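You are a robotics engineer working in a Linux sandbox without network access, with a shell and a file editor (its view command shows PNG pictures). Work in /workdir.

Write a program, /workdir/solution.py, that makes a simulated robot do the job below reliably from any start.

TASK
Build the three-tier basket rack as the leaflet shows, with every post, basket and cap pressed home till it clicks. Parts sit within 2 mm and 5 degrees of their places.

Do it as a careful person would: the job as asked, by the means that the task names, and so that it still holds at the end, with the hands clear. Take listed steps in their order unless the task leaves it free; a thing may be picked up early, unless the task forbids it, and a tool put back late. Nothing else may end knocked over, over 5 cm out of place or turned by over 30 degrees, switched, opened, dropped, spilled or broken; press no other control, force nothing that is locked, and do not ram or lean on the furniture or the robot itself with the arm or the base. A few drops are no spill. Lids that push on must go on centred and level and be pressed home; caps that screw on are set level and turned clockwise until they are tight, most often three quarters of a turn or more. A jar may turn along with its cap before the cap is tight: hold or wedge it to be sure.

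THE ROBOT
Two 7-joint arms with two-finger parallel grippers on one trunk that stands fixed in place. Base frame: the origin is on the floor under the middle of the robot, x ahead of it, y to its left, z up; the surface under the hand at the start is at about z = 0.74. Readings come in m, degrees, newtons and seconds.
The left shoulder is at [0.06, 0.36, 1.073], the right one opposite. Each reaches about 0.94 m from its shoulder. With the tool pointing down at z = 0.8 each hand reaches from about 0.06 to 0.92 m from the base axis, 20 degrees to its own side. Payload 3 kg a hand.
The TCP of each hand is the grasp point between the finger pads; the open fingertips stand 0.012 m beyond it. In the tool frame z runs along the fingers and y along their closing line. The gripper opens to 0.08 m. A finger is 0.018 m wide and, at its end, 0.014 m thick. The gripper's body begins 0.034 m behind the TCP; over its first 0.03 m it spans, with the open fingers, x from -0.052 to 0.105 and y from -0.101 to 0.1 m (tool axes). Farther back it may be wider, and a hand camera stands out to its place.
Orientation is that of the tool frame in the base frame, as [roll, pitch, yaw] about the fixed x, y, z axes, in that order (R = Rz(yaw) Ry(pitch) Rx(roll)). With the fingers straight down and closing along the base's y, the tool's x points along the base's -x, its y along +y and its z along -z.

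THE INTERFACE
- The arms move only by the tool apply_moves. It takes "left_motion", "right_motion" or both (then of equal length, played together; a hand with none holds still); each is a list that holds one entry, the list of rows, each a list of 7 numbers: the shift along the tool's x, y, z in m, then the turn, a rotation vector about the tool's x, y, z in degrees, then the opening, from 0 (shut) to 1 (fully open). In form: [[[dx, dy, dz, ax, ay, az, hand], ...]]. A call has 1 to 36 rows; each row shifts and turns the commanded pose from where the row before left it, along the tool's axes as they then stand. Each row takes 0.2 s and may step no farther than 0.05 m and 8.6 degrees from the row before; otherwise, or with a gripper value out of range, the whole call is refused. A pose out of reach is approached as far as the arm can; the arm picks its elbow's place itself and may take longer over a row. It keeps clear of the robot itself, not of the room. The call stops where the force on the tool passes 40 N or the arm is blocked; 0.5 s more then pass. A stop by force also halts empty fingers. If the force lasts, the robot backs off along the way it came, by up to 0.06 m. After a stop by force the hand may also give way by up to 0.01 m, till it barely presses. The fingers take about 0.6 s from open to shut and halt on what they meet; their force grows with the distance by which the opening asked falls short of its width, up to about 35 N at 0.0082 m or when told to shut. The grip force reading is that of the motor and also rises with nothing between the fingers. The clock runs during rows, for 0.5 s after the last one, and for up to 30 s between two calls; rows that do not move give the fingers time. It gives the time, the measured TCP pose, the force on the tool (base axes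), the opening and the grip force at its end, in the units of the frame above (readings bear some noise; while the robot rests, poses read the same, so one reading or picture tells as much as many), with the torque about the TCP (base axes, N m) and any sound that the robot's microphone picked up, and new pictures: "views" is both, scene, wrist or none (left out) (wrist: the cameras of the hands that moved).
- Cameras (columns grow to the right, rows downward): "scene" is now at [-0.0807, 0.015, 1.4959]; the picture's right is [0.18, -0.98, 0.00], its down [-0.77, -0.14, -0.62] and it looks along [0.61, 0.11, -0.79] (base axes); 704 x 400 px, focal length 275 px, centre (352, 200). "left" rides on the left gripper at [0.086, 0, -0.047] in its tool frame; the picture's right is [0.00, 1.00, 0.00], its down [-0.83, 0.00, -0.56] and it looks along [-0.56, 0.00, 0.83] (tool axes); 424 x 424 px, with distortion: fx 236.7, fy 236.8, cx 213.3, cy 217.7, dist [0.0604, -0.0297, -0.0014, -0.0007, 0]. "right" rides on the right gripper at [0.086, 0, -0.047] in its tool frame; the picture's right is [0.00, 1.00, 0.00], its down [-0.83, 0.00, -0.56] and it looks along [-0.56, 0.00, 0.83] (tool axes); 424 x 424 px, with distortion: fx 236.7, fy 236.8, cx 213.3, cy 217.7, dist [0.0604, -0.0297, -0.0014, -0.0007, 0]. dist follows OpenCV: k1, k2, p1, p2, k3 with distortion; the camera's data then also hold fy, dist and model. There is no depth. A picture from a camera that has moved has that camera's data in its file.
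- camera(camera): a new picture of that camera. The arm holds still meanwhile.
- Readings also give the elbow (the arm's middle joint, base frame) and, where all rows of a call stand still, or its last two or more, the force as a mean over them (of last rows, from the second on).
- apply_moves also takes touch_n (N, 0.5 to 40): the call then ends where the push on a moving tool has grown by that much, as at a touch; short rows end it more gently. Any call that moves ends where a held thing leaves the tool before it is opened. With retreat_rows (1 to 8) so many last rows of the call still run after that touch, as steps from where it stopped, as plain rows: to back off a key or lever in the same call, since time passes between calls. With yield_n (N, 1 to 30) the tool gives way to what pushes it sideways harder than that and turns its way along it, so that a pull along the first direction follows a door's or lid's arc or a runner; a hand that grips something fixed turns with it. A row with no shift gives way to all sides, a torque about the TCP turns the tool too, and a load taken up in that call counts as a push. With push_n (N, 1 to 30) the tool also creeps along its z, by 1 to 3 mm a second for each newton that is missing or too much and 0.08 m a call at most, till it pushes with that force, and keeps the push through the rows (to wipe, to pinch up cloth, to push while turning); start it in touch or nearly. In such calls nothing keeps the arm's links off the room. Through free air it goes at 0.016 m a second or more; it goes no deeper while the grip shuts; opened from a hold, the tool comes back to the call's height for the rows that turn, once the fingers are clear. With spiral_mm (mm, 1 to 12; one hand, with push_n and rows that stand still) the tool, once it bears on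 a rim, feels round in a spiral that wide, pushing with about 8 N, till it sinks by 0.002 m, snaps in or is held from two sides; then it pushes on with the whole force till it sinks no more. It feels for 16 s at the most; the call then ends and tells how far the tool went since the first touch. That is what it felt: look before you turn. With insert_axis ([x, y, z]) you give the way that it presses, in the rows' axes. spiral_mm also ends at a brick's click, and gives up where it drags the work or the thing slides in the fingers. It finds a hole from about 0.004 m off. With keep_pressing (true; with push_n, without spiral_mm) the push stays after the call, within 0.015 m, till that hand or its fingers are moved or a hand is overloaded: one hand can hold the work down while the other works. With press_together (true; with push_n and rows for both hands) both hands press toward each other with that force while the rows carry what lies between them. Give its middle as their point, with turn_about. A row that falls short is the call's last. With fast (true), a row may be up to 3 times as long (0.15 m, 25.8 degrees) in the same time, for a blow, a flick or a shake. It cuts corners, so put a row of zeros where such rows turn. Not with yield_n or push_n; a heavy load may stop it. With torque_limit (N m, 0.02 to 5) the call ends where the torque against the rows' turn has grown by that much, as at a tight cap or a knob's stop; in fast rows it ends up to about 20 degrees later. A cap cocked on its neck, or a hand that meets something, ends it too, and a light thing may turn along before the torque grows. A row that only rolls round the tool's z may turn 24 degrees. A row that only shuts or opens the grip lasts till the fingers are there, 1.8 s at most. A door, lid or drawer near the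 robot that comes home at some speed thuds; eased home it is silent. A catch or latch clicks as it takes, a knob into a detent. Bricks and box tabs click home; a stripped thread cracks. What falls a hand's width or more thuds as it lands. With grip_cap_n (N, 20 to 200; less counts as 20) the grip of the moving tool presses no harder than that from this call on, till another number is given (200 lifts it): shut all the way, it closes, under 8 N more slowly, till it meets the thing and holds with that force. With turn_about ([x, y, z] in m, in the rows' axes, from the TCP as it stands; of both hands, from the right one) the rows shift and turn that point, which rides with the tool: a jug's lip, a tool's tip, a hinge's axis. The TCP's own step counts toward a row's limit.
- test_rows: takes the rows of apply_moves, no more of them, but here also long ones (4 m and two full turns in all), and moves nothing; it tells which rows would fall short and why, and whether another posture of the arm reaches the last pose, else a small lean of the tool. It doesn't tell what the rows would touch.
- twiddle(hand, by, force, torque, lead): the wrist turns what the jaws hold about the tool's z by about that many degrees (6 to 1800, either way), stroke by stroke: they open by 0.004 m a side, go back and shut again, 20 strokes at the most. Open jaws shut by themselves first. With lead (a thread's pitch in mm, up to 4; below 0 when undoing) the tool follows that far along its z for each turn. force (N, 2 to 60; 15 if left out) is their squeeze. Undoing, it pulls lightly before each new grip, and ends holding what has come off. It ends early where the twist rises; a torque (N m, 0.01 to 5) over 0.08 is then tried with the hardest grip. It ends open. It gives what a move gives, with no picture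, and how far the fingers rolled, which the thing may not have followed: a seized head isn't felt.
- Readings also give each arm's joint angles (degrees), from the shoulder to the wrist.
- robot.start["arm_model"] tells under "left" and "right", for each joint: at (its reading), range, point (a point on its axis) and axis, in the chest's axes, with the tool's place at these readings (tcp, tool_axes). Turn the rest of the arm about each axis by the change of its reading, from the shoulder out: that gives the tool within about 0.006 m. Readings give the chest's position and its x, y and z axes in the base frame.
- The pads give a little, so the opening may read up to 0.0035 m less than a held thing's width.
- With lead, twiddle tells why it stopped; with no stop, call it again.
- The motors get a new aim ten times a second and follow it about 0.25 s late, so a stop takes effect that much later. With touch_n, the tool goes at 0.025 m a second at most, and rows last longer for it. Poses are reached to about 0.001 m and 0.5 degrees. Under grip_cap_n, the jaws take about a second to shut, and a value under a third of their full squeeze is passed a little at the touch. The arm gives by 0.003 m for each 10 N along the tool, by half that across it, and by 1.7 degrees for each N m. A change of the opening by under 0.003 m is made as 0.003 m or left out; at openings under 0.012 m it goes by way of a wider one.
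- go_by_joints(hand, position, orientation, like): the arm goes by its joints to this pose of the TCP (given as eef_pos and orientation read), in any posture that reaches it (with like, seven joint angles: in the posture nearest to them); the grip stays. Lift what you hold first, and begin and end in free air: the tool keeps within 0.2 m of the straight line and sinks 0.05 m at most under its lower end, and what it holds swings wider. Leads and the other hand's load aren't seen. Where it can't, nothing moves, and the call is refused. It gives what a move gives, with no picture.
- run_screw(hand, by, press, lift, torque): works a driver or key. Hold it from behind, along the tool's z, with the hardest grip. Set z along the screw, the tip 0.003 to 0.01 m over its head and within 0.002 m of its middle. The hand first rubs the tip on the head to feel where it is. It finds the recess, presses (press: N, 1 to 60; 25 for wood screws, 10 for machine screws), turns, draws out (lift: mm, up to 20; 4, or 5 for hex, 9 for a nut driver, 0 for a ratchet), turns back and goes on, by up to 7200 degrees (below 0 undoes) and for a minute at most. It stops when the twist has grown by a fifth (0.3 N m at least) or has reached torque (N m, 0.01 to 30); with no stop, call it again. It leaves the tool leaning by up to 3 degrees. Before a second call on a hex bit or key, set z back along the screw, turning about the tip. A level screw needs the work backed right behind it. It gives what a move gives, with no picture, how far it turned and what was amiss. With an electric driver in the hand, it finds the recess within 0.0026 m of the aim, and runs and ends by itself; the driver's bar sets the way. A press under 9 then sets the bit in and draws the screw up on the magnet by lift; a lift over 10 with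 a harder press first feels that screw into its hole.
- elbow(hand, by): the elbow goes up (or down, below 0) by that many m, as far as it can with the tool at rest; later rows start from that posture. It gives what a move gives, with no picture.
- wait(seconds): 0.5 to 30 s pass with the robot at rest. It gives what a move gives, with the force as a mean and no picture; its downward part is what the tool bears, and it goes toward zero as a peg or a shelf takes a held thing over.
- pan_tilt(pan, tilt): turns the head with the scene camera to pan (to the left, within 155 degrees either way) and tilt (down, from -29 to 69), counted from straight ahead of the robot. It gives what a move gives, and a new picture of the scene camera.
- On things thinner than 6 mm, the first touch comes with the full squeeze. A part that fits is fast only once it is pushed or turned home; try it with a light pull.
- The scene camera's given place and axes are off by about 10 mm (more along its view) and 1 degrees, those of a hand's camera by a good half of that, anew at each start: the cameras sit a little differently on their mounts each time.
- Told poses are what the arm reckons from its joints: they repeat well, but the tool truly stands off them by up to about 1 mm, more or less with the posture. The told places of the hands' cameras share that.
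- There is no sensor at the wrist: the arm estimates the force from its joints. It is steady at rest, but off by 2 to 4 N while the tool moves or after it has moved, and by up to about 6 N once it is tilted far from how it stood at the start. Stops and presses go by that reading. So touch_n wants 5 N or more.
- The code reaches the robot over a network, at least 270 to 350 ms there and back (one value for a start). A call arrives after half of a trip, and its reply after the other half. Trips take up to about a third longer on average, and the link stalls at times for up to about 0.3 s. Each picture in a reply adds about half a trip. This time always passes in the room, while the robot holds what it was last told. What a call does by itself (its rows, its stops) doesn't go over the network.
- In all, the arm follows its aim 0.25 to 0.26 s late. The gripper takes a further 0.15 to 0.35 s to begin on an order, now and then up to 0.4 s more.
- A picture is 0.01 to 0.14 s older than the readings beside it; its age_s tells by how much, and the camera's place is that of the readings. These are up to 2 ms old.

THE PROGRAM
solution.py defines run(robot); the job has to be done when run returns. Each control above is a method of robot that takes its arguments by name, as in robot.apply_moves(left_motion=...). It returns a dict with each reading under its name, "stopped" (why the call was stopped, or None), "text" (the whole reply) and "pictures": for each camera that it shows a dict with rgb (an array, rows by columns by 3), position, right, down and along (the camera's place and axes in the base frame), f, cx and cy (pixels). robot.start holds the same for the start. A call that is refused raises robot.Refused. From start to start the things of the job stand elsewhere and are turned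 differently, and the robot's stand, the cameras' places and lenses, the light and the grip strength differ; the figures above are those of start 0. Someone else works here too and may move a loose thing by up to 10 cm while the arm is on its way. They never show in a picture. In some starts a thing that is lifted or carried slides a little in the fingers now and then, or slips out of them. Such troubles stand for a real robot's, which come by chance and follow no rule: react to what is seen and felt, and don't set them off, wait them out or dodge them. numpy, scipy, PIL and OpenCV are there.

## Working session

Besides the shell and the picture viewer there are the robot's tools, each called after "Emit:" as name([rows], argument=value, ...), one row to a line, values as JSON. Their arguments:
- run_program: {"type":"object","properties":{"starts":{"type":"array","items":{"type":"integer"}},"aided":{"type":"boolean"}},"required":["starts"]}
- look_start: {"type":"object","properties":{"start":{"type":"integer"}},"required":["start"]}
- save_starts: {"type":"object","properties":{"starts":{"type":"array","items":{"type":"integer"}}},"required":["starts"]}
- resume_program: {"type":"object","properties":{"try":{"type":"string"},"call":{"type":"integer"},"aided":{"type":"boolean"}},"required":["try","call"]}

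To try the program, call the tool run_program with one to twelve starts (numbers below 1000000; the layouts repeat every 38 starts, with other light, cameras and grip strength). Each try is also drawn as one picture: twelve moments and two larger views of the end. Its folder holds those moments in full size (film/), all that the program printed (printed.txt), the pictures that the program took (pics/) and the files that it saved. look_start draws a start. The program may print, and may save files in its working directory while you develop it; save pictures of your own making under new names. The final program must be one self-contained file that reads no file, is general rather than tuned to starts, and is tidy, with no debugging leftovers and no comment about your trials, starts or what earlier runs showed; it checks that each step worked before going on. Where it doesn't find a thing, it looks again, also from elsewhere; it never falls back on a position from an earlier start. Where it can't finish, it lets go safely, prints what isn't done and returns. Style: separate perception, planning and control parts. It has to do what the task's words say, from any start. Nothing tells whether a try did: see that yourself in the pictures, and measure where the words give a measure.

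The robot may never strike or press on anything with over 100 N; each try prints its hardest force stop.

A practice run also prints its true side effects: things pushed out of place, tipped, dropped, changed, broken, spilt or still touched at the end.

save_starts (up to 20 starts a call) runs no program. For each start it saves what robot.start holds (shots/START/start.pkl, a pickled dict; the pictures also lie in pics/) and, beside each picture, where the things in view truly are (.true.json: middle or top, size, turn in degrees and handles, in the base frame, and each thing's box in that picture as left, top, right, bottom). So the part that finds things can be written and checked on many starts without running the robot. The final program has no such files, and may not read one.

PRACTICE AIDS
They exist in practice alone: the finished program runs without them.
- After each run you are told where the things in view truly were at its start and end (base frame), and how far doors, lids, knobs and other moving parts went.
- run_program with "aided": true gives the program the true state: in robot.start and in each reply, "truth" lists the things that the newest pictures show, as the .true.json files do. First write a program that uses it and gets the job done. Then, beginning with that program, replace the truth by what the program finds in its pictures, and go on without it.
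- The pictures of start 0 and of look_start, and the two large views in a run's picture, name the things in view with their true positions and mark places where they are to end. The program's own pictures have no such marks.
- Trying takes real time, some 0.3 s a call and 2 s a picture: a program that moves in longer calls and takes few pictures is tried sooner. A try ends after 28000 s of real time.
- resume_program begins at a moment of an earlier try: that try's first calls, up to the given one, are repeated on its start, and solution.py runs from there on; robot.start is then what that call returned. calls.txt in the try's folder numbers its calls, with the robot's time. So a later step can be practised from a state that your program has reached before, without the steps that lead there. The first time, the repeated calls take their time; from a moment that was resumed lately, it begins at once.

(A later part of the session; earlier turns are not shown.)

```bash
cd /workdir/dev; cat src/30_arm.py src/12_parts.py
```

```text
# ======================================================================================
# Control: one arm
# ======================================================================================

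class Trouble(Exception):
    """A step did not work out as planned."""


class Missing(Trouble):
    """A thing is not where it was thought to be, so the table has to be looked at again."""


class Arm:
    """Turns target poses into rows, and keeps track of the pose that was last commanded."""

    MAX_ROWS = 36

    def __init__(self, robot, name):
        self.robot, self.name, self.side = robot, name, SIDES[name]
        self.mount = np.zeros(6)
        self.load = None                                # the held part, posed in the tool frame
        self.held_gap = 0.0
        self.taken_at = None                            # the tool's pose when it gripped that part
        self.clicks = 0
        self.read(robot.start)
        self.aim = self.pose.copy()
        self.opening = min(self.gap, FULL_GAP)

    def read(self, reply):
        self.pose = frame(reply[self.name + '_eef_pos'])
        angles = reply[self.name + '_orientation']
        self.pose[:3, :3] = Rotation.from_euler('xyz', angles, degrees=True).as_matrix()
        self.gap = reply[self.name + '_finger_gap']
        self.joints, self.elbow = reply[self.name + '_joint angles'], reply[self.name + '_elbow']
        self.stopped = reply['stopped']
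        self.clicks += 'snap' in str(reply.get('heard'))
        global CLOCK; CLOCK = reply['clock']  #DBG
        self.force = reply[self.name + '_ft_force']  #DBG
        if reply.get('heard'): log('   heard', reply['heard'])  #DBG
        if self.stopped and 'as much as was asked' not in self.stopped: log('   STOP', self.stopped, fmt(self.pose), self.gap)  #DBG
        extra = [l for l in reply['text'].split('\n') if l and not l.startswith(('clock', 'left', 'right', 'chest', 'head', 'stopped', 'heard', 'truth'))]  #DBG
        if extra and reply['clock'] > 0: log('   TEXT', str(extra)[:300])  #DBG

    def look(self):
        return View(self.robot.camera(camera=self.name)['pictures'][self.name], self)

    def send(self, poses, **options):
        """Plays one row for each pose. False if the robot stopped it."""
        rows = []
        for before, after in zip([self.aim, *poses], poses):
            move = inverse(before) @ after
            rotvec = Rotation.from_matrix(move[:3, :3]).as_rotvec(degrees=True)
            rows.append([*move[:3, 3], *rotvec, self.opening / FULL_GAP])
        for part in np.array_split(np.array(rows), -(-len(rows) // self.MAX_ROWS)):
            self.read(self.robot.apply_moves(**{self.name + '_motion': [part.tolist()]}, **options))
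            if self.stopped:
                break
        self.aim = (self.pose if self.stopped else poses[-1]).copy()
        if self.load and self.gap < self.held_gap - min(0.008, 0.6 * self.held_gap):
            kind, self.load = self.load.kind, None
            raise Missing(f'the {name_of(kind)} slipped out of the fingers')
        return not self.stopped

    def move(self, *goals, step=0.042, pivot=(0, 0, 0)):
        """Goes through the goals in free air, in stages where the hand turns far."""
        poses = [pose for start, goal in zip([self.aim, *goals], goals)
                 for pose in tool_path(self.name, start, goal, step, pivot=pivot)]
        turns = np.cumsum([difference(*pair)[1] for pair in zip([self.aim, *poses], poses)])
        stages = np.floor(turns * np.ceil(turns[-1] / 80) / (turns[-1] + 1e-6))
        for stage in np.unique(stages):
            rows = [pose for pose, number in zip(poses, stages) if number == stage]
            if not self.send(rows + rows[-1:]):
                raise Trouble(f'the {self.name} arm met something on its way')
            if len(poses) > 8:
                self.raise_elbow()
        distance, angle = difference(self.aim, self.pose)
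        if distance > 0.002 or angle > 1: log('   off', round(distance * 1e3, 1), round(angle, 1), fmt(self.aim), self.joints)  #DBG
        if distance > 0.001 or angle > 0.6:
            self.aim = self.pose.copy()
        if distance > 0.008 or angle > 4:
            raise Trouble(f'the {self.name} arm fell short of its goal')

    def raise_elbow(self):
        """Brings back an elbow that has swung aside, where it could meet the wall."""
        for _ in range(3):
            swing = elbow_swing(self.name, self.pose, self.elbow)
            if -0.12 < swing < 0.05 or stretch(self.name, self.pose) < 0.26:
                return
            self.read(self.robot.elbow(hand=self.name, by=0.2))
            log('   elbow', self.name, round(swing, 2), '->', round(elbow_swing(self.name, self.pose, self.elbow), 2))  #DBG
            if abs(elbow_swing(self.name, self.pose, self.elbow) - swing) < 0.01:
                return

    def untwist(self):
        """Takes up the easy posture again if the upper arm has turned over."""
        if max(abs(self.joints[0]), abs(self.joints[2])) > 100:
            log('   untwist', self.name, self.joints)  #DBG
            angles = Rotation.from_matrix(self.aim[:3, :3]).as_euler('xyz', degrees=True)
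            with contextlib.suppress(self.robot.Refused):
                self.read(self.robot.go_by_joints(hand=self.name, position=self.aim[:3, 3].tolist(),
                                                  orientation=angles.tolist(), like=easy_joints(self.name, self.aim)))
            self.aim = self.pose.copy()

    def approach(self, goal, pivot=(0, 0, 0)):
        """Comes down onto the goal, making up on the way for what the arm trails its aim by."""
        self.move(shifted(goal, 0.008 * UP), step=0.02, pivot=pivot)
        self.aim = self.pose.copy()
        self.move(goal, step=0.004, pivot=pivot)

    def feel(self, goal, force, step=0.0015):
        """Goes straight to the goal until the push has grown by the force. True at such a touch."""
        start = self.aim
        if self.send(tool_path(self.name, start, goal, step), touch_n=force):
            return False
        way = unit(goal[:3, 3] - start[:3, 3])
        self.aim = shifted(start, way * (way @ (self.pose[:3, 3] - start[:3, 3])))
        return True

    def push_down(self, depth, force, step=0.0015):
        return self.feel(shifted(self.aim, -depth * UP), force, step)

    def rise(self, height, step=0.02):
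        self.move(shifted(self.aim, height * UP), step=step)

    def circle(self, radius, sink=0.001):
        """Rubs lightly round a widening spiral, so that a held part can drop into its seat."""
        centre = shifted(self.aim, -sink * UP)
        self.send([shifted(centre, radius * min(1, 1.2 * u) * np.array([np.cos(a), np.sin(a), 0]))
                   for u, a in zip(np.linspace(0, 1, 31), np.linspace(0, 6 * np.pi, 31))] + [centre])

    def set_opening(self, opening):
        self.opening = opening
        self.send([self.aim] * 3)

    def grip(self, part, width):
        """Shuts the fingers on a part of this width. True if they hold it."""
        self.set_opening(0.0)
        log('   grip', part.kind, self.gap, self.force)  #DBG
        if not max(width - 0.005, 0.0003) < self.gap < width + 0.004:
            return False
        self.load, self.held_gap = Part(part.kind, inverse(self.pose) @ part.pose), self.gap
        self.taken_at = self.pose.copy()
        return True

    def release(self):
        """Opens the fingers, and returns the part that they held."""
        part, self.load = Part(self.load.kind, self.pose @ self.load.pose), None
        self.set_opening(self.held_gap + 0.018)
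        return part


# ======================================================================================
# Perception: posts, caps and dividers from close by
# ======================================================================================

def outline(view, kind, pose, lowest=-1.0):
    """Visible points of a part's silhouette in its own frame, and their normals in the picture.

    Points below the height `lowest` on the part are left out, as a holder may hide them.
    """
    hulls = []
    for body in BODIES[kind]:
        pixels = view.project(transform(pose, body))
        order = cv2.convexHull(pixels.astype(np.float32), returnPoints=False).ravel()
        sides = np.roll(pixels[order], -1, 0) - pixels[order]
        hulls.append((body[order], pixels[order], sides, unit(sides[:, ::-1] * [1, -1] + 1e-9)))
    anchors, normals = [], []
    for number, (corners, pixels, sides, outward) in enumerate(hulls):
        along = np.r_[0, np.cumsum(np.linalg.norm(sides, axis=1))]
        places = np.interp(np.linspace(0, along[-1], int(np.clip(along[-1] / 2, 8, 150)), endpoint=False),
                           along, np.arange(len(along)))
        side, part = places.astype(int), (places % 1)[:, None]
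        points = corners[side] * (1 - part) + np.roll(corners, -1, 0)[side] * part
        beside = view.project(transform(pose, points)) + 1.5 * outward[side]
        _, others, _, walls = hulls[1 - number]
        free = ((beside[:, None] - others) * walls).sum(2).max(1) > 0
        free &= (points[:, 2] >= lowest) & (sample_pixels(view.clear, beside) > 0.99)
        anchors.append(points[free])
        normals.append(outward[side][free])
    return np.vstack(anchors), np.vstack(normals)


def contrast(views, kind, pose, shifts=((0, 0, 0),), lowest=-1.0):
    """How much greyer the silhouette is inside than outside, for each shift of the part."""
    scores = []
    for view in views:
        anchors, normals = outline(view, kind, pose, lowest)
        if len(anchors) > 10:
            pixels = view.project(transform(pose, anchors) + np.asarray(shifts)[:, None])
            depths = (0.8, 1.6) if kind == 'divider' else (1.5, 3.0)
            scores.append(np.mean([sample_pixels(view.grey, pixels - depth * normals)
                                   - sample_pixels(view.grey, pixels + (depth + 0.5) * normals)
                                   for depth in depths], axis=(0, 2)))
    return np.mean(scores, 0) if scores else np.zeros(len(shifts))


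def best_shift(views, kind, pose, reach, step, lowest=-1.0):
    """The level shift of the pose that suits the pictures best, as (contrast, pose)."""
    shifts = plane_grid((-reach, -reach), (reach, reach), step).reshape(-1, 3)
    scores = contrast(views, kind, pose, shifts, lowest)
    return scores.max(), shifted(pose, shifts[scores.argmax()])


def change_across(view, pixels, step):
    """How much the colour differs between a step before and a step beyond each pixel."""
    return np.linalg.norm(sample_pixels(view.colour, pixels + step) - sample_pixels(view.colour, pixels - step), axis=-1)


def end_of_grey(view, pixels, normals):
    """How surely grey ends at these pixels: the sign of a part that rests on wood."""
    return np.maximum(sample_pixels(view.grey, pixels - 2 * normals) - sample_pixels(view.grey, pixels + 2 * normals), 0)


def end_of_smooth(view, pixels, normals):
    """How surely a smooth area ends at these pixels: the sign of a part against any background."""
    inside = change_across(view, pixels - 3.2 * normals, 0.7 * normals)
    return ramp(change_across(view, pixels, normals) - 1.5 * inside, 0, 0.12)


def nearest_edges(view, pixels, normals, reach, sign):
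    """Along each normal, the pixel of the sharpest edge that shows the sign, and how sure it is."""
    steps = np.arange(-reach, reach + 0.1, 0.5)
    lines = pixels[:, None] + steps[:, None] * normals[:, None]
    shown = sign(view, lines, normals[:, None])
    strength = (change_across(view, lines, 0.5 * normals[:, None]) * shown).astype(float) ** 4 + 1e-20
    peak = strength.argmax(1)
    strength *= np.abs(np.arange(len(steps)) - peak[:, None]) <= 3
    offsets = strength @ steps / strength.sum(1)
    return pixels + offsets[:, None] * normals, ramp(shown[np.arange(len(peak)), peak], 0.1, 0.5)


def fit_outline(views, kind, prior, doubts, start=None, pivot=None, lowest=-1.0, reaches=(4, 3, 2),
                sign=end_of_grey):
    """Draws a part's silhouette onto the edges in the pictures.

    `doubts` are the prior's standard deviations: three shifts along the prior's axes and three
    turns in degrees about the pivot. Returns the pose, and the share of the outline that fits.
    """
    pivot = frame(MIDDLES[kind] if pivot is None else pivot)
    scale = np.r_[doubts[:3], np.radians(doubts[3:])]

    def place(values):
        return prior @ pivot @ frame(*np.split(values[:6] * scale, 2)) @ inverse(pivot)

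    offset = inverse(prior @ pivot) @ (prior if start is None else start) @ pivot
    values = np.r_[np.r_[offset[:3, 3], Rotation.from_matrix(offset[:3, :3]).as_rotvec()] / scale, 0]
    for reach in reaches:
        pose, matches = place(values), []
        for view in views:
            anchors, normals = outline(view, kind, pose, lowest)
            if len(anchors) > 10:
                edges, sure = nearest_edges(view, view.project(transform(pose, anchors)), normals, reach, sign)
                matches.append((view, anchors, normals, edges, sure))
        if not matches:
            return pose, 0.0

        def misses(values):
            return np.concatenate([((view.project(transform(place(values), anchors)) - edges)
                                    * normals).sum(1) + 0.5 * values[6]
                                   for view, anchors, normals, edges, _ in matches])

        sure = np.concatenate([match[4] for match in matches])
        miss = misses(values)
        slopes = np.column_stack([misses(values + 0.01 * step) - miss for step in np.eye(7)]) / 0.01
        change = np.zeros(7)
        for _ in range(6):
            weighted = slopes.T * (0.7 * sure / (1 + ((miss + slopes @ change) / (0.25 * reach)) ** 2))
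            change = -np.linalg.solve(weighted @ slopes + np.eye(7), weighted @ miss + values)
        values = values + change
    return place(values), float(np.mean((np.abs(misses(values)) < 1.0) * (sure > 0.3)))


def sight_post(views, guess):
    """The exact pose of a post that stands near the guess, or None."""
    score, pose = best_shift(views, 'post', guess, 0.016, 0.001, lowest=0.025)
    pose, share = fit_outline(views, 'post', pose, (0.003, 0.003, 0.0003, 0.7, 0.7, 0.01), lowest=0.025)
    return pose if score > 0.25 and share > 0.55 else None


def sight_divider(views, guess):
    """The exact pose of a divider that stands near the guess, or None."""
    _, pose = max((best_shift(views, 'divider', guess @ frame(rotvec=np.radians(turn) * UP),
                              0.012, 0.0015, lowest=0.018) for turn in range(-6, 7, 3)),
                  key=lambda item: item[0])
    pose, share = fit_outline(views, 'divider', pose, (0.003, 0.003, 0.0005, 2, 0.5, 3), lowest=0.018)
    return pose if share > 0.45 else None


def resting_axes():
    """The directions that the axis of a cap at rest can have."""
    tilts, turns = np.radians([69, 90, 134]), np.radians(np.arange(0, 360, 20))
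    return [UP, -UP] + [np.array([np.sin(t) * np.cos(a), np.sin(t) * np.sin(a), np.cos(t)])
                        for t in tilts for a in turns]


def centred(kind, middle, axis):
    return axis_frame(middle, axis) @ frame(-MIDDLES[kind])


def sight_cap(views, spot, surfaces):
    """The pose of a cap that rests on one of the surfaces near the spot, or None."""
    choices = []
    for surface in surfaces:
        upright = frame(np.r_[spot[:2], surface])
        middle = transform(best_shift(views, 'cap', upright, 0.018, 0.0015)[1], MIDDLES['cap'])
        for kind, axis in [('cap in ring', UP)] + [('cap', axis) for axis in resting_axes()]:
            choices.append((*best_shift(views, kind, centred(kind, middle, axis), 0.004, 0.001), kind))
    fits = []
    for _, pose, kind in sorted(choices, key=lambda choice: -choice[0])[:6]:
        turn = 1.5 if abs(pose[2, 2]) > 0.99 else 5
        pose, share = fit_outline(views, kind, pose, (0.001, 0.001, 0.001, turn, turn, 0.01), reaches=(3, 2))
        fits.append((share + contrast(views, kind, pose)[0], pose))
    quality, pose = max(fits, key=lambda fit: fit[0])
    log('   cap fits', [(round(q, 2), round(tilt_of(p)), round(p[2, 3], 4)) for q, p in fits])  #DBG
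    return pose if quality > 0.9 else None


def follow(view, kind, pose):
    """The pose of a resting part after a small shift, or None if it is no longer there."""
    _, start = best_shift([view], kind, pose, 0.006, 0.001)
    pose, share = fit_outline([view], kind, start, (0.001, 0.001, 0.0004, 1, 1, 0.01), reaches=(3, 2))
    log('   follow', round(share, 2), fmt(pose))  #DBG
    return pose if share > 0.4 else None


def follow_divider(view, pose):
    """The pose of a divider that is seen edge on, after a small shift across it, or None."""
    moves = np.array([(0, y, 0, 0, 0, yaw) for y in np.arange(-6, 6.1, 0.5) / 1000 for yaw in np.arange(-3, 3.1, 0.5)])
    start = best_slide(view, 'divider', pose, MIDDLES['divider'], moves, 20 * np.abs(moves[:, 1]))
    pose, share = fit_outline([view], 'divider', start, (0.0002, 0.001, 0.0002, 0.3, 0.1, 1), lowest=0.018,
                              reaches=(2, 2), sign=end_of_smooth)
    log('   follow', round(share, 2), fmt(pose))  #DBG
    return pose if share > 0.5 else None


def best_slide(view, kind, pose, pivot, moves, cost):
    """Of small moves (three shifts, three turns) about the pivot, the pose with the clearest outline."""
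    anchors, normals = outline(view, kind, pose)
    if len(anchors) < 10:
        return pose
    turns = Rotation.from_rotvec(moves[:, 3:], degrees=True).as_matrix()
    points = (anchors - pivot) @ turns.transpose(0, 2, 1) + pivot + moves[:, None, :3]
    best = np.argmax(end_of_smooth(view, view.project(transform(pose, points)), normals).mean(1) - cost)
    return pose @ frame(pivot + moves[best, :3], np.radians(moves[best, 3:])) @ frame(-pivot)


def sight_held(view, kind, held):
    """A post's, cap's or divider's pose in the tool frame, starting from the expected one, or None."""
    grip = transform(inverse(held), (0, 0, 0.003)) * UP
    expected = pose = view.tool @ held
    across = np.array([(0, y, 0, roll, 0, 0) for y in np.arange(-3, 3.1, 0.4) / 1000 for roll in np.arange(-1.5, 1.6, 0.3)])
    along = np.array([(x, 0, z, 0, pitch, 0) for x in np.arange(-4, 4.1, 1) / 1000
                      for z in np.arange(-6, 6.1, 1) / 1000 for pitch in np.arange(-10, 10.1, 0.5)])
    doubts = np.array([0.001, 0.0012, 0.0005, 0.5, 0.8, 0.4 if kind == 'divider' else 0.01])
    for moves in (across, along, across):
        pose = best_slide(view, kind, pose, grip, moves, 0.012 * np.log1p(((moves / doubts) ** 2).sum(1)))
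    slid = difference(expected, pose)[0] > 0.004
    pose, share = fit_outline([view], kind, pose if slid else expected, doubts, pose, grip,
                              reaches=(2, 2, 1.5), sign=end_of_smooth)
    log('   held', round(share, 2), 'SLID' * int(slid), fmt(held), '->', fmt(inverse(view.tool) @ pose))  #DBG
    return inverse(view.tool) @ pose if share > 0.4 else None
```

```bash
cd /workdir/dev; cat src/13_survey.py src/10_view.py
```

```text
# ======================================================================================
# Perception: the whole table
# ======================================================================================

MAP_LOW, MAP_HIGH, MAP_STEP = np.array([0.15, -0.78]), np.array([1.11, 0.84]), 0.003


def agreement(views, images, z, masks=None):
    """A map, at height z, of what the views' images agree on, and of how well it is seen."""
    grid = plane_grid(MAP_LOW, MAP_HIGH, MAP_STEP, z)
    values, weights = [], []
    for view, image, mask in zip(views, images, masks or [view.clear for view in views]):
        pixels = view.project(grid)
        steepness = unit(view.position - grid)[..., 2]
        weights.append((sample_pixels(mask, pixels) > 0.99) * ramp(steepness, 0.45, 0.85))
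        values.append(sample_pixels(image, pixels))
    values, weights = np.array(values), np.array(weights)
    total = weights.sum(0) + 1e-6
    mean = (values * weights).sum(0) / total
    spread = np.sqrt(((values - mean) ** 2 * weights).sum(0) / total)
    return (mean - 0.5 * spread).astype(np.float32), total.astype(np.float32)


def map_point(cell, z):
    return np.r_[MAP_LOW + np.asarray(cell) * MAP_STEP, z]


def map_values(image, points):
    cells = (np.asarray(points)[..., :2] - MAP_LOW) / MAP_STEP
    return sample_pixels(image.astype(np.float32), cells[..., ::-1])


def moved(image, shift):
    """A map moved by a shift in metres."""
    matrix = np.array([[1, 0, shift[1] / MAP_STEP], [0, 1, shift[0] / MAP_STEP]])
    return cv2.warpAffine(image.astype(np.float32), matrix, image.shape[::-1])


def narrow_features(view, image):
    """What is left of a grey mask without broad areas and without the fringe of blue things."""
    cold = cv2.dilate((blur(view.warmth, 0.8) < -0.11).astype(np.uint8), np.ones((5, 5)))
    broad = cv2.morphologyEx(np.maximum(blur(view.grey, 1.0), cold), cv2.MORPH_OPEN,
                             cv2.getStructuringElement(cv2.MORPH_ELLIPSE, (27, 27)))
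    return blur(np.maximum(image - cv2.dilate(broad, np.ones((3, 3))), 0) * (1 - cold), 1.2)


def find_lines(score, length, threshold):
    """Straight bars of a map that stand out from what is beside them: (score, cell, yaw)."""
    yaws, responses = np.arange(0, 180, 4), []
    ridge = blur(score, 0.7) - blur(score, 6)
    for yaw in np.radians(yaws):
        along = np.array([moved(ridge, (step * np.cos(yaw), step * np.sin(yaw)))
                          for step in np.linspace(-length / 2, length / 2, 9)])
        responses.append(along.mean(0) - 0.5 * along.std(0))
    best, turn = np.max(responses, 0), np.argmax(responses, 0)
    return [(best[tuple(cell)], cell, yaws[turn[tuple(cell)]])
            for cell in peaks(best, int(length / MAP_STEP), threshold)]


class Survey:
    """What pictures from high above show on the table."""

    def __init__(self, views, table):
        self.views, self.table = views, table
        self.masks = [view.clear for view in views]
        self.wood, _ = agreement(views, [view.wood for view in views], table)
        self.on_table = blur((self.wood > 0.4).astype(np.float32), 0.015 / MAP_STEP) > 0.3
        self.grey = [narrow_features(view, view.grey) for view in views]
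        self.pale = [narrow_features(view, view.pale) for view in views]

    def layer(self, images, z):
        score, seen = agreement(self.views, images, z, self.masks)
        return score * ramp(seen, 0.3, 1.5) * self.on_table

    def masks_without(self, parts):
        bodies = [body for part in parts for body in part.bodies()]
        return [mask * (1 - cv2.dilate(view.silhouette(*bodies), np.ones((5, 5))))
                for view, mask in zip(self.views, self.masks)]

    def set_aside(self, parts):
        """Leaves known parts out of the searches that follow."""
        self.masks = self.masks_without(parts)

    def post_map(self):
        base = self.table + BOARD_HEIGHT
        layers = [self.layer(self.grey, base + height) for height in (0.025, 0.045, 0.065, 0.084)]
        above = self.layer(self.grey, base + 0.125)
        return (np.mean(layers, 0) + np.min(layers, 0)) / 2 - 0.5 * np.maximum(above, 0)

    def boards(self):
        """The two boards, each known by its row of posts and the divider in front of it."""
        posts = blur(self.post_map(), 1.0)
        plates = blur(self.layer(self.grey, self.table + BOARD_HEIGHT + 0.03), 1.0)
        marks = [(posts, point) for point in BOARD_POSTS] + \
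                [(plates * 0.3, (0, y, 0)) for y in np.linspace(-0.045, 0.045, 5)]
        yaws = np.arange(-30, 31, 1.5)
        scores = np.array([sum(moved(image, -transform(level_frame((0, 0, 0), yaw), point))
                               for image, point in marks) for yaw in yaws])
        return [level_frame(map_point(cell, self.table + BOARD_HEIGHT), yaws[scores[:, cell[0], cell[1]].argmax()])
                for cell in peaks(scores.max(0), int(0.6 / MAP_STEP), 1.2)[:2]]

    def standing_posts(self):
        score = self.post_map()
        fits = [best_shift(self.views, 'post', frame(map_point(cell, self.table + BOARD_HEIGHT)), 0.004, 0.002, 0.025)
                for cell in peaks(score, 17, 0.25)]
        log('   posts', [round(float(fit[0]), 2) for fit in fits])  #DBG
        return [pose for quality, pose in fits if quality > 0.38]

    def standing_dividers(self):
        score = self.layer(self.pale, self.table + BOARD_HEIGHT + DIVIDER_SHOULDER - 0.005)
        return [level_frame(map_point(cell, self.table), yaw) for _, cell, yaw in find_lines(score, 0.1, 0.1)]

    def small_things(self):
        height = self.table + 0.018
        score = blur(self.layer(self.pale, height), 1.0)
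        score -= blur(score, 7)
        log('   small', [round(float(score[tuple(cell)]), 2) for cell in peaks(score, 11, 0.2)])  #DBG
        return [map_point(cell, height) for cell in peaks(score, 11, 0.3)]

    def front_edge(self, y):
        """The x at which the table begins, around this y."""
        column = int((y - MAP_LOW[1]) / MAP_STEP)
        woody = np.median(self.wood[:, max(column - 50, 0):column + 50], axis=1) > 0.6
        return MAP_LOW[0] + MAP_STEP * np.argmax(ndimage.binary_opening(woody, np.ones(8)))

    def scenery(self, nearest_x, baskets):
        """Points that fill the broad white and blue things at the back: the leaflet and the like."""
        points = [np.zeros((0, 3))]
        for images, height in (([view.pale for view in self.views], 0.3),
                               ([view.coloured('blue').astype(np.float32) for view in self.views], 0.11)):
            score, _ = agreement(self.views, images, self.table, self.masks_without(baskets))
            solid = ndimage.binary_opening(blur(score, 2) > 0.5, np.ones((9, 9)))
            border = np.argwhere(solid & ~ndimage.binary_erosion(solid))[::4] * MAP_STEP + MAP_LOW
            points += [np.column_stack([border, np.full(len(border), z)])[border[:, 0] > nearest_x]
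                       for z in self.table + np.arange(height, 0, -0.025)]
        return np.vstack(points)


def rough_basket(views, colour, table):
    found = [item for view in views for item in basket_outlines(view, colour, table + FOOT_HEIGHT)]
    return max(found, key=lambda item: item[0])[1] if found else None


def read_table(views, world):
    """Renews all that the world knows about the things beside the rack."""
    survey = Survey(views, world.table)
    baskets = [Part(colour, rough_basket(views, colour, world.table)) for colour in COLOURS[world.tiers:]]
    loose = [basket for basket in baskets if basket.pose is not None]
    survey.set_aside(world.rack_parts())
    if not world.boards:
        world.boards = survey.boards()
        if len(world.boards) < 2:
            world.boards = []
            return
        world.front_edge = survey.front_edge(world.middle[1])
        world.scenery = survey.scenery(world.middle[0] + 0.25, loose)
        world.bare = survey.wood > 0.5

    def among_the_parts(point):
        nearest_scenery = np.linalg.norm(world.scenery[:, :2] - point[:2], axis=1).min(initial=1.0)
        return nearest_scenery > 0.03 and point[0] < max(board[0, 3] for board in world.boards) + 0.34

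    def standing(kind, poses):
        parts = [Part(kind, at_height(pose, world.ground(pose[:3, 3]))) for pose in poses]
        doubted = np.array([part.middle for part in world.doubted if part.kind == kind]).reshape(-1, 3)
        return [part for part in parts if among_the_parts(part.middle)
                and np.linalg.norm(doubted - part.middle, axis=1).min(initial=1.0) > 0.015]

    loose += standing('post', survey.standing_posts())
    loose += standing('divider', survey.standing_dividers())[:2 - len(world.slotted)]
    survey.set_aside(loose)
    world.loose = loose + standing('cap', map(frame, survey.small_things()))


def sight_loose(world, part, views):
    """The exact pose of a loose part from views close to it, or None."""
    view = views[-1]
    if part.kind in COLOURS:
        sighting = search_basket(view, part.kind, part.pose)
        return sighting and sighting.pose
    if part.kind == 'post':
        return sight_post(views, part.pose)
    if part.kind == 'divider':
        return follow_divider(view, part.pose) if part.inspected else sight_divider(views, part.pose)
    if part.inspected:
        return follow(view, 'cap', part.pose)
    return sight_cap(views, part.middle, {float(world.ground(part.middle, margin)) for margin in (0.02, -0.02)})


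def sight_load(view, load):
    """The pose of a held part in the tool frame, or None."""
    if load.kind in COLOURS:
        sighting = sight_basket(view, load.kind, view.tool @ load.pose)
        return sighting and inverse(view.tool) @ sighting.pose
    return sight_held(view, load.kind, load.pose)


# ======================================================================================
# Perception: pictures
# ======================================================================================

def ramp(values, low, high):
    return np.clip((values - low) / (high - low), 0, 1)


def blur(image, sigma):
    return cv2.GaussianBlur(image, (0, 0), sigma)


def finger_corners(gap, side):
    """Corners of the two convex pieces of a finger, its end and its strut, in the tool frame."""
    end = box((-0.010, gap / 2, -0.010), (0.010, gap / 2 + 0.015, FINGERTIP))
    strut = np.vstack([box((-0.010, gap / 2 + 0.001, -0.010), (0.010, gap / 2 + 0.017, -0.006)),
                       box((-0.012, gap / 2 + 0.004, -0.046), (0.012, gap / 2 + 0.028, -0.024))])
    return [piece * [1, side, 1] for piece in (end, strut)]


class View:
    """A picture of a hand camera, placed with the arm's current estimate of its mount."""

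    def __init__(self, picture, arm):
        self.arm, self.tool, self.gap = arm, arm.pose.copy(), arm.gap
        self.number = next(PICTURES)  #DBG
        self.rgb = np.asarray(picture['rgb'], np.float32)
        axes = np.column_stack([picture['right'], picture['down'], picture['along']])
        self.told = frame(picture['position'], Rotation.from_matrix(axes).as_rotvec())
        self.focal = np.array([picture['f'], picture.get('fy', picture['f'])], float)
        self.centre = np.array([picture['cx'], picture['cy']], float)
        self.distortion = np.array(picture.get('dist', np.zeros(5)), float)
        red, green, blue = np.moveaxis(self.rgb, 2, 0)
        self.light = (red + green + blue) / 3
        total = 3 * self.light + 40
        self.warmth, self.rosiness = (red - blue) / total, (red - 2 * green + blue) / total
        self.unglared = 1 - 0.65 * ramp(self.light, 165, 235)
        self.colour = np.dstack([self.warmth, self.rosiness, 0.25 * np.log(self.light + 15)])
        self.find_wood_and_grey()
        self.update()

    def find_wood_and_grey(self):
        """Soft masks of bare wood and of colourless things, with the wood as the white balance."""
        woody = (np.abs(self.warmth - 0.22) < 0.09) & (np.abs(self.rosiness) < 0.05)
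        warmth, rosiness, light = (np.median(image[woody]) if woody.sum() > 2000 else usual for
                                   image, usual in ((self.warmth, 0.2), (self.rosiness, 0), (self.light, 110)))
        cooler = warmth - self.warmth
        neutral = 1 - ramp(np.abs(self.rosiness - rosiness), 0.04, 0.10)
        self.wood = neutral * (1 - ramp(np.abs(cooler), 0.08, 0.13))
        self.grey = neutral * ramp(cooler, 0.03, 0.16) * (1 - ramp(cooler, 0.28, 0.36))
        self.pale = self.grey * ramp(self.light / light, 0.55, 1.0)

    def update(self):
        """Takes over the arm's estimate of the camera mount, and masks the fingers."""
        self.camera = self.told @ frame(self.arm.mount[:3], self.arm.mount[3:])
        self.position = self.camera[:3, 3]
        pieces = [transform(self.tool, piece) for side in (1, -1)
                  for piece in finger_corners(self.gap, side)]
        margin = 3 if self.arm.mount.any() else 31
        self.clear = 1 - cv2.dilate(self.silhouette(*pieces), np.ones((margin, margin)))

    def past(self, load):
        """This view without what a held part hides."""
        view = copy.copy(self)
        hidden = self.silhouette(*(transform(self.tool, body) for body in load.bodies()))
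        view.clear = self.clear * (1 - cv2.dilate(hidden, np.ones((5, 5))))
        return view

    def project(self, points, camera=None):
        camera = self.camera if camera is None else camera
        local = (np.asarray(points, float) - camera[:3, 3]) @ camera[:3, :3]
        depth = np.maximum(local[..., 2], 1e-4)
        x, y = local[..., 0] / depth, local[..., 1] / depth
        k1, k2, p1, p2, _ = self.distortion
        r2 = np.minimum(x * x + y * y, 2.5)
        radial, inside = 1 + k1 * r2 + k2 * r2 * r2, r2 < 2.5
        u = x * radial + inside * (2 * p1 * x * y + p2 * (r2 + 2 * x * x))
        v = y * radial + inside * (p1 * (r2 + 2 * y * y) + 2 * p2 * x * y)
        return np.clip(np.stack([u, v], -1) * self.focal + self.centre, -5000, 5000)

    def rays(self, pixels):
        matrix = np.array([[self.focal[0], 0, self.centre[0]], [0, self.focal[1], self.centre[1]],
                           [0, 0, 1]])
        flat = cv2.undistortPoints(np.asarray(pixels, float).reshape(-1, 1, 2), matrix,
                                   self.distortion).reshape(-1, 2)
        return unit(np.column_stack([flat, np.ones(len(flat))]) @ self.camera[:3, :3].T)

    def on_plane(self, pixels, z):
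        rays = self.rays(pixels)
        return self.position + rays * ((z - self.position[2]) / np.minimum(rays[:, 2:], -0.05))

    def sample(self, image, points):
        """The image's values where the points appear; zero outside the picture."""
        return sample_pixels(image, self.project(points))

    def sees(self, points):
        return self.sample(self.clear, points) > 0.99

    def silhouette(self, *bodies):
        """The picture mask of convex bodies, each given by its corners."""
        mask = np.zeros(self.light.shape, np.uint8)
        for corners in bodies:
            hull = cv2.convexHull(np.round(self.project(corners) * 16).astype(np.int32))
            cv2.fillConvexPoly(mask, hull, 1, shift=4)
        return mask.astype(np.float32)

    def tint(self, colour):
        """An image that is high on a basket of this colour, and low on wood."""
        return {'blue': -self.warmth, 'pink': self.rosiness, 'yellow': -self.rosiness}[colour] / self.unglared

    def coloured(self, colour):
        warmth, rosiness = blur(self.warmth / self.unglared, 0.8), blur(self.rosiness / self.unglared, 0.8)
        if colour == 'blue':
            return warmth < -0.13
        if colour == 'pink':
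            return (rosiness > 0.09) & (rosiness > 0.62 * warmth)
        return (rosiness < -0.09) & (warmth > 0.2)


def sample_pixels(image, pixels):
    flat = np.asarray(pixels, np.float32).reshape(-1, 2)
    padded = np.pad(flat, ((0, -len(flat) % 256), (0, 0))).reshape(-1, 256, 2)
    values = cv2.remap(image, padded, None, cv2.INTER_LINEAR, borderValue=0)
    values = values.reshape(-1, *image.shape[2:])[:len(flat)]
    return values.reshape(*np.shape(pixels)[:-1], *image.shape[2:])


def plane_grid(low, high, step, z=0.0):
    """Points of a level grid, indexed [x, y]."""
    xs, ys = (np.arange(a, b + step / 2, step) for a, b in zip(low, high))
    return np.stack(np.meshgrid(xs, ys, [z], indexing='ij'), -1)[:, :, 0]


def peaks(score, spacing, threshold):
    """Indices of the local maxima, the highest first."""
    found = np.argwhere((score == ndimage.maximum_filter(score, spacing)) & (score > threshold))
    return found[np.argsort(-score[tuple(found.T)])]
```

```bash
cd /workdir/dev; cat src/21_room.py src/11_basket.py; cat data.py | head -70; cat resume.py
```

```text
def hand_boxes(opening):
    """The hand as boxes in the tool frame, (low, high); the two finger ends come first."""
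    half = opening / 2
    return np.array([((-0.009, half, -0.012), (0.009, half + 0.014, FINGERTIP)),
                     ((-0.009, -half - 0.014, -0.012), (0.009, -half, FINGERTIP)),
                     ((-0.011, half + 0.004, -0.034), (0.011, half + 0.026, -0.014)),
                     ((-0.011, -half - 0.026, -0.034), (0.011, -half - 0.004, -0.014)),
                     ((-0.035, -0.102, -0.11), (0.035, 0.102, -0.034)),
                     ((-0.052, -0.05, -0.11), (0.105, 0.05, -0.034)),
                     ((-0.06, -0.06, -0.26), (0.06, 0.06, -0.11))])


def box_distance(boxes, tool, points, ample=0.03):
    """The least distance between the points and boxes that ride on the tool; negative inside."""
    local = tool[:3, :3].T @ (points - tool[:3, 3]).T
    low, high = boxes.transpose(1, 2, 0)[..., None]
    local = local[:, ((local > low.min(1) - ample) & (local < high.max(1) + ample)).all(0)]
    beyond = np.maximum(low - local[:, None], local[:, None] - high)
    distance = np.sqrt((np.maximum(beyond, 0) ** 2).sum(0)) + np.minimum(beyond.max(0), 0)
    return distance.min(initial=ample)


def clearance(arm, tool, opening, points, load=None):
    """The room left around the hand, its load and the forearm."""
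    boxes = hand_boxes(opening)
    if load is not None:
        boxes = np.vstack([boxes, [[load.points().min(0), load.points().max(0)]]])
    wrist = transform(tool, (0, 0, -0.207))
    toward_elbow = unit(unit(SHOULDERS[arm] - wrist) + 0.2 * UP)
    forearm = wrist + np.outer((0.088, 0.17, 0.25), toward_elbow)
    high = points[points[:, 2] > wrist[2] - 0.12]
    return min(box_distance(boxes, tool, points),
               np.linalg.norm(high[:, None] - forearm, axis=2).min(initial=1.0) - 0.07)


def height_over_ground(world, tool, boxes):
    corners = transform(tool, np.vstack([box(low, high) for low, high in boxes]))
    return (corners[:, 2] - world.ground(corners, 0.003)).min()


def pose_cost(world, arm, tool, opening, points, least_room=0.003):
    """How cramped and strained the arm is at a pose; infinite where it cannot be."""
    reach = reach_margin(arm, tool)
    aside = transform(tool, [(0, 0, 0), (0, 0, -0.2)])[:, 1] - world.middle[1]
    if reach < 0 or np.abs(aside).max() > WORK_WIDTH \
            or height_over_ground(world, tool, hand_boxes(opening)[2:]) < 0.003:
        return np.inf
    room = clearance(arm, tool, opening, points)
    if room < least_room:
        return np.inf
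    across = max(0.0, -SIDES[arm] * aside[0])
    folded = stretch(arm, shifted(tool, 0.03 * UP)) < EASY_STRETCH
    return (2 * (1 - ramp(room, 0, 0.02)) ** 2 + 1 - ramp(reach, 0, 0.05) + 16 * folded
            + 3 * across + (np.inf if across > 0.23 else 10 * max(0.0, across - 0.15)))


def tool_path(arm, start, goal, step=0.042, turn=7.5, pivot=(0, 0, 0)):
    """Evenly spaced poses up to the goal, along which the pivot goes straight."""
    ends = [wrist_angles(arm, pose) for pose in (start, goal)]
    points = [transform(pose, pivot) for pose in (start, goal)]
    sweep = np.linalg.norm(ends[1] - ends[0])
    length = np.linalg.norm(points[1] - points[0]) + np.radians(sweep) * np.linalg.norm(pivot)
    count = max(1, int(np.ceil(length / step)), int(np.ceil(sweep / turn)))
    poses = [tool_pose(points[0] + u * (points[1] - points[0]), *(ends[0] + u * (ends[1] - ends[0])))
             @ frame(-np.asarray(pivot)) for u in np.arange(1, count + 1) / count]
    return [within_reach(arm, pose, start, goal) for pose in poses]


def plan_route(world, arm, start, goal, opening, load, pivot):
    """Up, across and down: the waypoints of the lowest crossing that passes over everything."""
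    hang = 0.02 if load is None else max(0.02, load.points()[:, 2].max())
    points = world.obstacles() if world.boards else np.zeros((0, 3))
    routes = []
    for height in np.arange(world.table + (0.115 if world.boards else 0.2) + hang, world.table + 0.43, 0.02):
        ends = [within_reach(arm, at_height(pose, max(height, pose[2, 3])), pose) for pose in (start, goal)]
        room = min(clearance(arm, pose, opening, points, load)
                   for pose in ends[:1] + tool_path(arm, *ends, 0.04, 15, pivot))
        routes.append((room, ends))
        if room > 0.025:
            break
    ends = max(routes, key=lambda route: route[0])[1]
    waypoints = [start, *ends, goal]
    return [pose for before, pose in zip(waypoints, waypoints[1:])
            if not np.allclose(before, pose, atol=1e-5)] or [goal]


# ======================================================================================
# Perception: baskets
# ======================================================================================

@dataclass
class Sighting:
    """A basket's pose in one view, with the floor holes that gave it."""
    view: View
    pose: np.ndarray
    holes: np.ndarray
    pixels: np.ndarray


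def basket_mask(view, colour):
    mask = view.coloured(colour) * view.clear
    mask = cv2.morphologyEx(mask.astype(np.uint8), cv2.MORPH_CLOSE, np.ones((7, 7)))
    return ndimage.binary_fill_holes(mask).astype(np.float32)


def overlap(view, mask, pose):
    """Intersection over union of a mask and a basket's silhouette, where the view is clear."""
    model = view.silhouette(transform(pose, BASKET_HULL)) * view.clear
    shared = float(np.vdot(model, mask))
    return shared / max(model.sum() + mask.sum() - shared, 1.0)


def basket_outlines(view, colour, floor_z):
    """Rough poses of coloured patches that have a basket's outline, as (quality, pose)."""
    labels, count = ndimage.label(basket_mask(view, colour))
    found = []
    for label in np.flatnonzero(np.bincount(labels.ravel(), minlength=2)[1:] > 1200) + 1:
        mask = (labels == label).astype(np.float32)
        points = view.on_plane(np.argwhere(mask)[::7, ::-1], floor_z + 0.035)
        (x, y), (first, second), angle = cv2.minAreaRect(points[:, :2].astype(np.float32) * 1000)
        if not 100 < max(first, second) < 340:
            continue

        def place(values):
            return level_frame((values[0] / 500, values[1] / 500, floor_z), values[2])

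        starts = [np.array([x / 2, y / 2, angle + turn]) for turn in (0, 90)]
        fits = [minimize(lambda values: -overlap(view, mask, place(values)), start,
                         method='Nelder-Mead',
                         options={'initial_simplex': np.vstack([start, start + 6 * np.eye(3)]),
                                  'xatol': 0.5, 'fatol': 0.003, 'maxfev': 70})
                for start in starts]
        best = min(fits, key=lambda fit: fit.fun)
        seen = view.sees(transform(place(best.x), np.vstack([SOCKETS, HOLES[::12]]))).mean()
        found.append((-best.fun - 0.3 * (1 - seen), place(best.x)))
    return sorted((item for item in found if item[0] > 0.7), key=lambda item: -item[0])


def hole_centres(view, colour, pose):
    """Centres of hole-like spots, in the floor plane of a basket at this rough pose."""
    step = 0.00075
    grid = plane_grid((-0.12, -0.085), (0.12, 0.085), step)
    pixels = view.project(transform(pose, grid))
    tint = sample_pixels(view.tint(colour), pixels)
    response = blur(tint, 0.0055 / step) - blur(tint, 0.00225 / step)
    usable = cv2.erode(sample_pixels(view.clear, pixels), np.ones((15, 15)), borderValue=0) > 0.99
    inside = sample_pixels(basket_mask(view, colour), pixels) > 0.5
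    spots = peaks(response, 11, 0.008)
    spots = spots[(usable & inside)[tuple(spots.T)]]
    if len(spots) < 12:
        return np.zeros((0, 2))
    strength = response[tuple(spots.T)]
    i, j = spots[strength > 0.3 * np.median(strength[:40])].T
    middle = response[i, j]
    offsets = [0.5 * (a - b) / np.minimum(a + b - 2 * middle, -1e-9) for a, b in
               ((response[i - 1, j], response[i + 1, j]), (response[i, j - 1], response[i, j + 1]))]
    return grid[i, j, :2] + step * np.column_stack(offsets)


def grow_lattice(points, seed):
    """Numbers the points that lie on one square lattice with the seed: (chosen, indices)."""
    scaled = (points - seed) / HOLE_PITCH
    lifted = np.column_stack([scaled, np.ones(len(scaled))])
    index = scaled
    for radius in (1.5, 2.5, 3.5, 5, 8, 13, 13):
        nearest = np.round(index)
        chosen = (np.linalg.norm(index - nearest, axis=1) < (0.3 if radius < 3 else 0.2)) \
            & (np.linalg.norm(nearest, axis=1) < radius)
        if chosen.sum() < 5 or np.linalg.matrix_rank(lifted[chosen], 0.5) < 3:
            return np.zeros(len(points), bool), nearest
        warp = cv2.findHomography(scaled[chosen], nearest[chosen])[0] if chosen.sum() > 24 else None
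        if warp is None:
            index = lifted @ np.linalg.lstsq(lifted[chosen], nearest[chosen], rcond=None)[0]
        else:
            index = cv2.perspectiveTransform(scaled[None], warp)[0]
    return chosen, nearest


def holes_in_sight(view, pose, holes):
    """Which holes neither the basket's walls nor the fingers hide."""
    toward = transform(inverse(pose), view.position) - holes
    at_rim = holes + toward * (0.041 / np.maximum(toward[:, 2:], 1e-3))
    return (np.abs(at_rim[:, :2]) < [0.099, 0.057]).all(1) & view.sees(transform(pose, holes))


def solve_pose(view, pose, holes, pixels, level=False):
    """The pose near the given one that puts the holes on their pixels, and the misses."""
    if level:
        pose = level_frame(pose[:3, 3], yaw_of(pose))

    def place(values):
        return pose @ frame(values[:3], (0, 0, values[3]) if level else values[3:])

    fit = least_squares(lambda values: (view.project(transform(place(values), holes)) - pixels).ravel(),
                        np.zeros(4 if level else 6), loss='cauchy', f_scale=0.6, x_scale=1e-3,
                        max_nfev=25)
    return place(fit.x), np.linalg.norm(fit.fun.reshape(-1, 2), axis=1)


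def match_floor(view, colour, pose):
    """Matches the floor's holes near a rough pose; the outline tells which hole is which."""
    points = hole_centres(view, colour, pose)
    if len(points) < 16:
        return None
    crowd = np.array([len(near) for near in cKDTree(points).query_ball_point(points, 0.03)])
    seeds = points[np.argsort(np.linalg.norm(points, axis=1) * 100 - crowd)[:5]]
    (chosen, index), seed = max(((grow_lattice(points, seed), seed) for seed in seeds),
                                key=lambda item: item[0][0].sum())
    if chosen.sum() < 16:
        return None
    index = index[chosen] + np.round(seed / HOLE_PITCH - [0, 0.5]) + [0, 0.5]
    pixels = view.project(transform(pose, np.pad(points[chosen], ((0, 0), (0, 1)))))
    holes = np.pad(index * HOLE_PITCH, ((0, 0), (0, 1)))
    pose, misses = solve_pose(view, pose, holes, pixels)
    trust = 1 / (1 + (misses / (3 * np.median(misses))) ** 4)
    mask = basket_mask(view, colour)
    mask *= cv2.dilate(view.silhouette(transform(pose, BASKET_HULL)), np.ones((61, 61)))
    choices = []
    for offset in itertools.product(range(-2, 3), repeat=2):
        moved = pose @ frame((*(offset * HOLE_PITCH), 0))
        same = np.abs((index - offset)[:, None] - HOLE_INDEX).sum(2) < 0.1
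        missed = (holes_in_sight(view, moved, HOLES) & ~same.any(0)).sum()
        in_solid_middle = (np.abs(index - offset) < 0.6).all(1)
        score = trust @ (same.any(1) - 4.0 * in_solid_middle) - missed + 200 * overlap(view, mask, moved)
        choices.append((score, moved, same, missed))
    _, pose, same, missed = max(choices, key=lambda choice: choice[0])
    spot, hole = np.nonzero(same & holes_in_sight(view, pose, HOLES))
    if len(spot) < max(16, 0.8 * missed) or overlap(view, mask, pose) < 0.55:
        return None
    return Sighting(view, pose, HOLES[hole], pixels[spot])


def sight_basket(view, colour, guess, level=False):
    """The basket's exact pose, starting from a rough one; None if it is not there."""
    sighting = match_floor(view, colour, guess)
    sighting = sighting and match_floor(view, colour, sighting.pose)
    if sighting is None:
        return None
    sighting.pose, misses = solve_pose(view, sighting.pose, sighting.holes, sighting.pixels, level)
    return sighting if np.median(misses) < 1.2 or level else None


def search_basket(view, colour, guess, level=False):
    """As sight_basket, but tries the whole picture if the basket is not at the guess."""
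    sighting = sight_basket(view, colour, guess, level)
    if sighting is None:
        for _, pose in basket_outlines(view, colour, guess[2, 3]):
            pose = level_frame(pose[:3, 3], yaw_of(guess) + wrap(yaw_of(pose) - yaw_of(guess), 180))
            sighting = sighting or sight_basket(view, colour, pose, level)
    return sighting


def solve_mount(sightings, floor_z, floor_doubt):
    """Hand-eye calibration from views of one basket that stands level.

    Returns the camera's offset from its told place, the basket's pose and the mean miss in pixels.
    """
    first = sightings[0].pose

    def place(values):
        return level_frame(first[:3, 3] + values[6:9], yaw_of(first) + np.degrees(values[9]))

    def misses(values):
        offset = frame(values[:3], values[3:6])
        return np.concatenate([(s.view.project(transform(place(values), s.holes), s.view.told @ offset)
                                - s.pixels).ravel() * 0.15 for s in sightings]
                              + [values[:3] / 0.006, values[3:6] / 0.015,
                                 [(place(values)[2, 3] - floor_z) / floor_doubt]])

    fit = least_squares(misses, np.zeros(10), loss='soft_l1', x_scale=1e-3, max_nfev=40)
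    return fit.x[:6], place(fit.x), np.sqrt(np.mean(fit.fun[:-7] ** 2)) / 0.15


import sys,pickle,json,glob,os,time
sys.path.insert(0,'/workdir/dev')
from sol import *
from PIL import Image
np.set_printoptions(precision=4,suppress=True,linewidth=170)
class FakeArm:
    def __init__(s,name): s.name=name; s.mount=np.zeros(6); s.side=SIDES[name]; s.load=None
CT=frame((.086,0,-.047),Rotation.from_matrix(np.column_stack([[0,1,0],[-0.8261,0,-0.5635],[-0.5635,0,0.8261]])).as_rotvec())
def picview(f,arm,gap=.08):
    d=json.load(open(f[:-4]+'.json')); d['rgb']=np.array(Image.open(f).convert('RGB'))
    told=frame(d['position'],Rotation.from_matrix(np.column_stack([d['right'],d['down'],d['along']])).as_rotvec())
    arm.pose=told@inverse(CT); arm.gap=gap; v=View(d,arm); v.file=f; return v
def truth(s): return json.load(open(f'/workdir/shots/{s%38}/pics/000_scene.true.json'))['things']
STARTS=[6,11,23,4,7,13,16,22,28,31,34]
def load(s,calibrated=True):
    arms={n:FakeArm(n) for n in SIDES}; out=[]
    if calibrated and os.path.exists(f'/tmp/mount{s}.pkl'):
        m=pickle.load(open(f'/tmp/mount{s}.pkl','rb'))
        for n in arms: arms[n].mount=m[n]
    d=glob.glob(f'/workdir/runs/01[78]_start{s}')[0]
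    files=sorted(f for f in glob.glob(d+'/pics/*.png') if 'scene' not in f)
    if os.path.exists(d+'/views.pkl'): tags=[x[0] for x in pickle.load(open(d+'/views.pkl','rb'))]
    else: tags=[l.split()[2] for l in open(d+'/printed.txt') if l.startswith('SHOT')]
    for f,t in zip(files,['start']*2+tags):
        v=picview(f,arms['left' if 'left' in f else 'right']); v.tag=t; out.append(v)
    return arms,out
def true_basket(s,c):
    t=[t for t in truth(s) if t['name'].endswith(c+' basket')][0]
    return level_frame((*t['centre'][:2],.751),t['yaw']),t['tilt']
def show(ims,path='/tmp/m1.png',cols=4):
    ims=[np.clip(i,0,255).astype(np.uint8) for i in ims]; ims=[np.dstack([i]*3) if i.ndim==2 else i for i in ims]
    h=max(i.shape[0] for i in ims); w=max(i.shape[1] for i in ims)
    ims=[np.pad(i,((0,h-i.shape[0]),(0,w-i.shape[1]),(0,0))) for i in ims]
    while len(ims)%cols: ims.append(np.zeros_like(ims[0]))
    Image.fromarray(np.vstack([np.hstack(ims[i:i+cols]) for i in range(0,len(ims),cols)])).save(path)
def unplain(x):
    if isinstance(x,list): return [unplain(i) for i in x]
    if isinstance(x,tuple) and len(x)==2 and x[0] in('World','Part'): return {'World':World,'Part':Part}[x[0]](**{k:unplain(v) for k,v in x[1].items()})
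    return x
class Event:
    def __init__(s,run,files,clock,tag,views,data):
        s.run,s.files,s.clock,s.tag,s.raw=run,files,clock,tag,views; s.__dict__.update({k:unplain(v) for k,v in data.items()})
    @property
    def views(s):
        out=[]
        for n,name,mount,tool,gap in s.raw:
            a=FakeArm(name); a.mount=mount; a.pose=tool; a.gap=gap; a.load=s.tag=='load' or None; f=s.files[n]
            d=json.load(open(f[:-4]+'.json')); d['rgb']=np.array(Image.open(f).convert('RGB')); v=View(d,a); v.file=f; out.append(v)
        return out
def events(run,tag=None):
    d='/workdir/runs/'+run; files=sorted((f for f in glob.glob(d+'/pics/*.png') if 'scene' not in f),key=lambda f:(int(os.path.basename(f).split('_')[0]),f)); f=open(d+'/events.pkl','rb'); out=[]
    while True:
        try: e=pickle.load(f)
        except EOFError: return out
        if tag in(None,e[1]): out.append(Event(run,files,*e))
def overlay(v,kind,pose,scale=2,crop=None,colour=(255,0,0)):
    im=cv2.resize(v.rgb.astype(np.uint8),None,fx=scale,fy=scale,interpolation=cv2.INTER_CUBIC)
    if pose is not None:
        pts=np.vstack([HOLES,SOCKETS]) if kind in COLOURS else outline(v,kind,pose)[0]
        for p in v.project(transform(pose,pts)) if len(pts) else []: cv2.circle(im,tuple(np.round((p+.5)*scale-.5).astype(int)),1 if kind in COLOURS or scale>2 else 0,colour,-1)
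        if crop:
            c=np.clip(np.round(v.project(transform(pose,MIDDLES.get(kind,np.zeros(3))))).astype(int),crop,424-crop); im=im[(c[1]-crop)*scale:(c[1]+crop)*scale,(c[0]-crop)*scale:(c[0]+crop)*scale]
    return im
def ring_overlay(im,v,rack,scale):
    for s in SOCKETS:
        for p in v.project(transform(rack,rings([(.0078,0)],24)+s)): cv2.circle(im,tuple(np.round((p+.5)*scale-.5).astype(int)),0 if scale<4 else 1,(0,255,0),-1)
    return im
"""resume.py RUN CLOCK [experiment.py] [call]: writes a solution.py that takes up the state dumped last before CLOCK."""
import sys,pickle,base64,subprocess,zlib
run,clock=sys.argv[1],float(sys.argv[2]); f=open(f'/workdir/runs/{run}/events.pkl','rb'); best=None
while True:
    try: e=pickle.load(f)
    except EOFError: break
    if e[1]=='state' and e[0]<=clock+.6: best=e
calls=[l.split() for l in open(f'/workdir/runs/{run}/calls.txt') if l[0].isdigit() or l.lstrip()[:1].isdigit()]
call=min((c for c in calls if c[3]!='camera'),key=lambda c:abs(float(c[1])-best[0]))
body=open(sys.argv[3]).read() if len(sys.argv)>3 and sys.argv[3]!='-' else 'def experiment(b, robot):\n    b.build(); b.finish(); print("left", b.world.left_to_do())\n'
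open('/tmp/tail.py','w').write(f'''import base64,zlib
STATE=pickle.loads(zlib.decompress(base64.b64decode("{base64.b64encode(zlib.compress(pickle.dumps(best[3]))).decode()}")))
def unplain(x):
    if isinstance(x,list): return [unplain(i) for i in x]
    if isinstance(x,tuple) and len(x)==2 and x[0] in('World','Part'):
        cls={{'World':World,'Part':Part}}[x[0]]; return cls(**{{k:unplain(v) for k,v in x[1].items() if k in cls.__dataclass_fields__}})
    return x
{body}
def run(robot):
    robot.start.setdefault('pictures',{{}})
    b=Builder(robot); b.world=unplain(STATE['world']); b.surveyed=STATE['surveyed']; b.calibrated=set(SIDES); b.surveys=1; b.first_views=[]
    for n,(mount,load,gap,aim,opening) in STATE['arms'].items():
        a=b.arms[n]; a.mount,a.load,a.held_gap,a.opening=mount,unplain(load),gap,opening; a.taken_at=shifted(aim,-.025*UP)
        if difference(aim,a.pose)[0]<.002: a.aim=aim
    experiment(b,robot)
''')
subprocess.run(['python3','/workdir/dev/build.py','/tmp/tail.py'])
print('state at',best[0],'-> call',call[:4])
```

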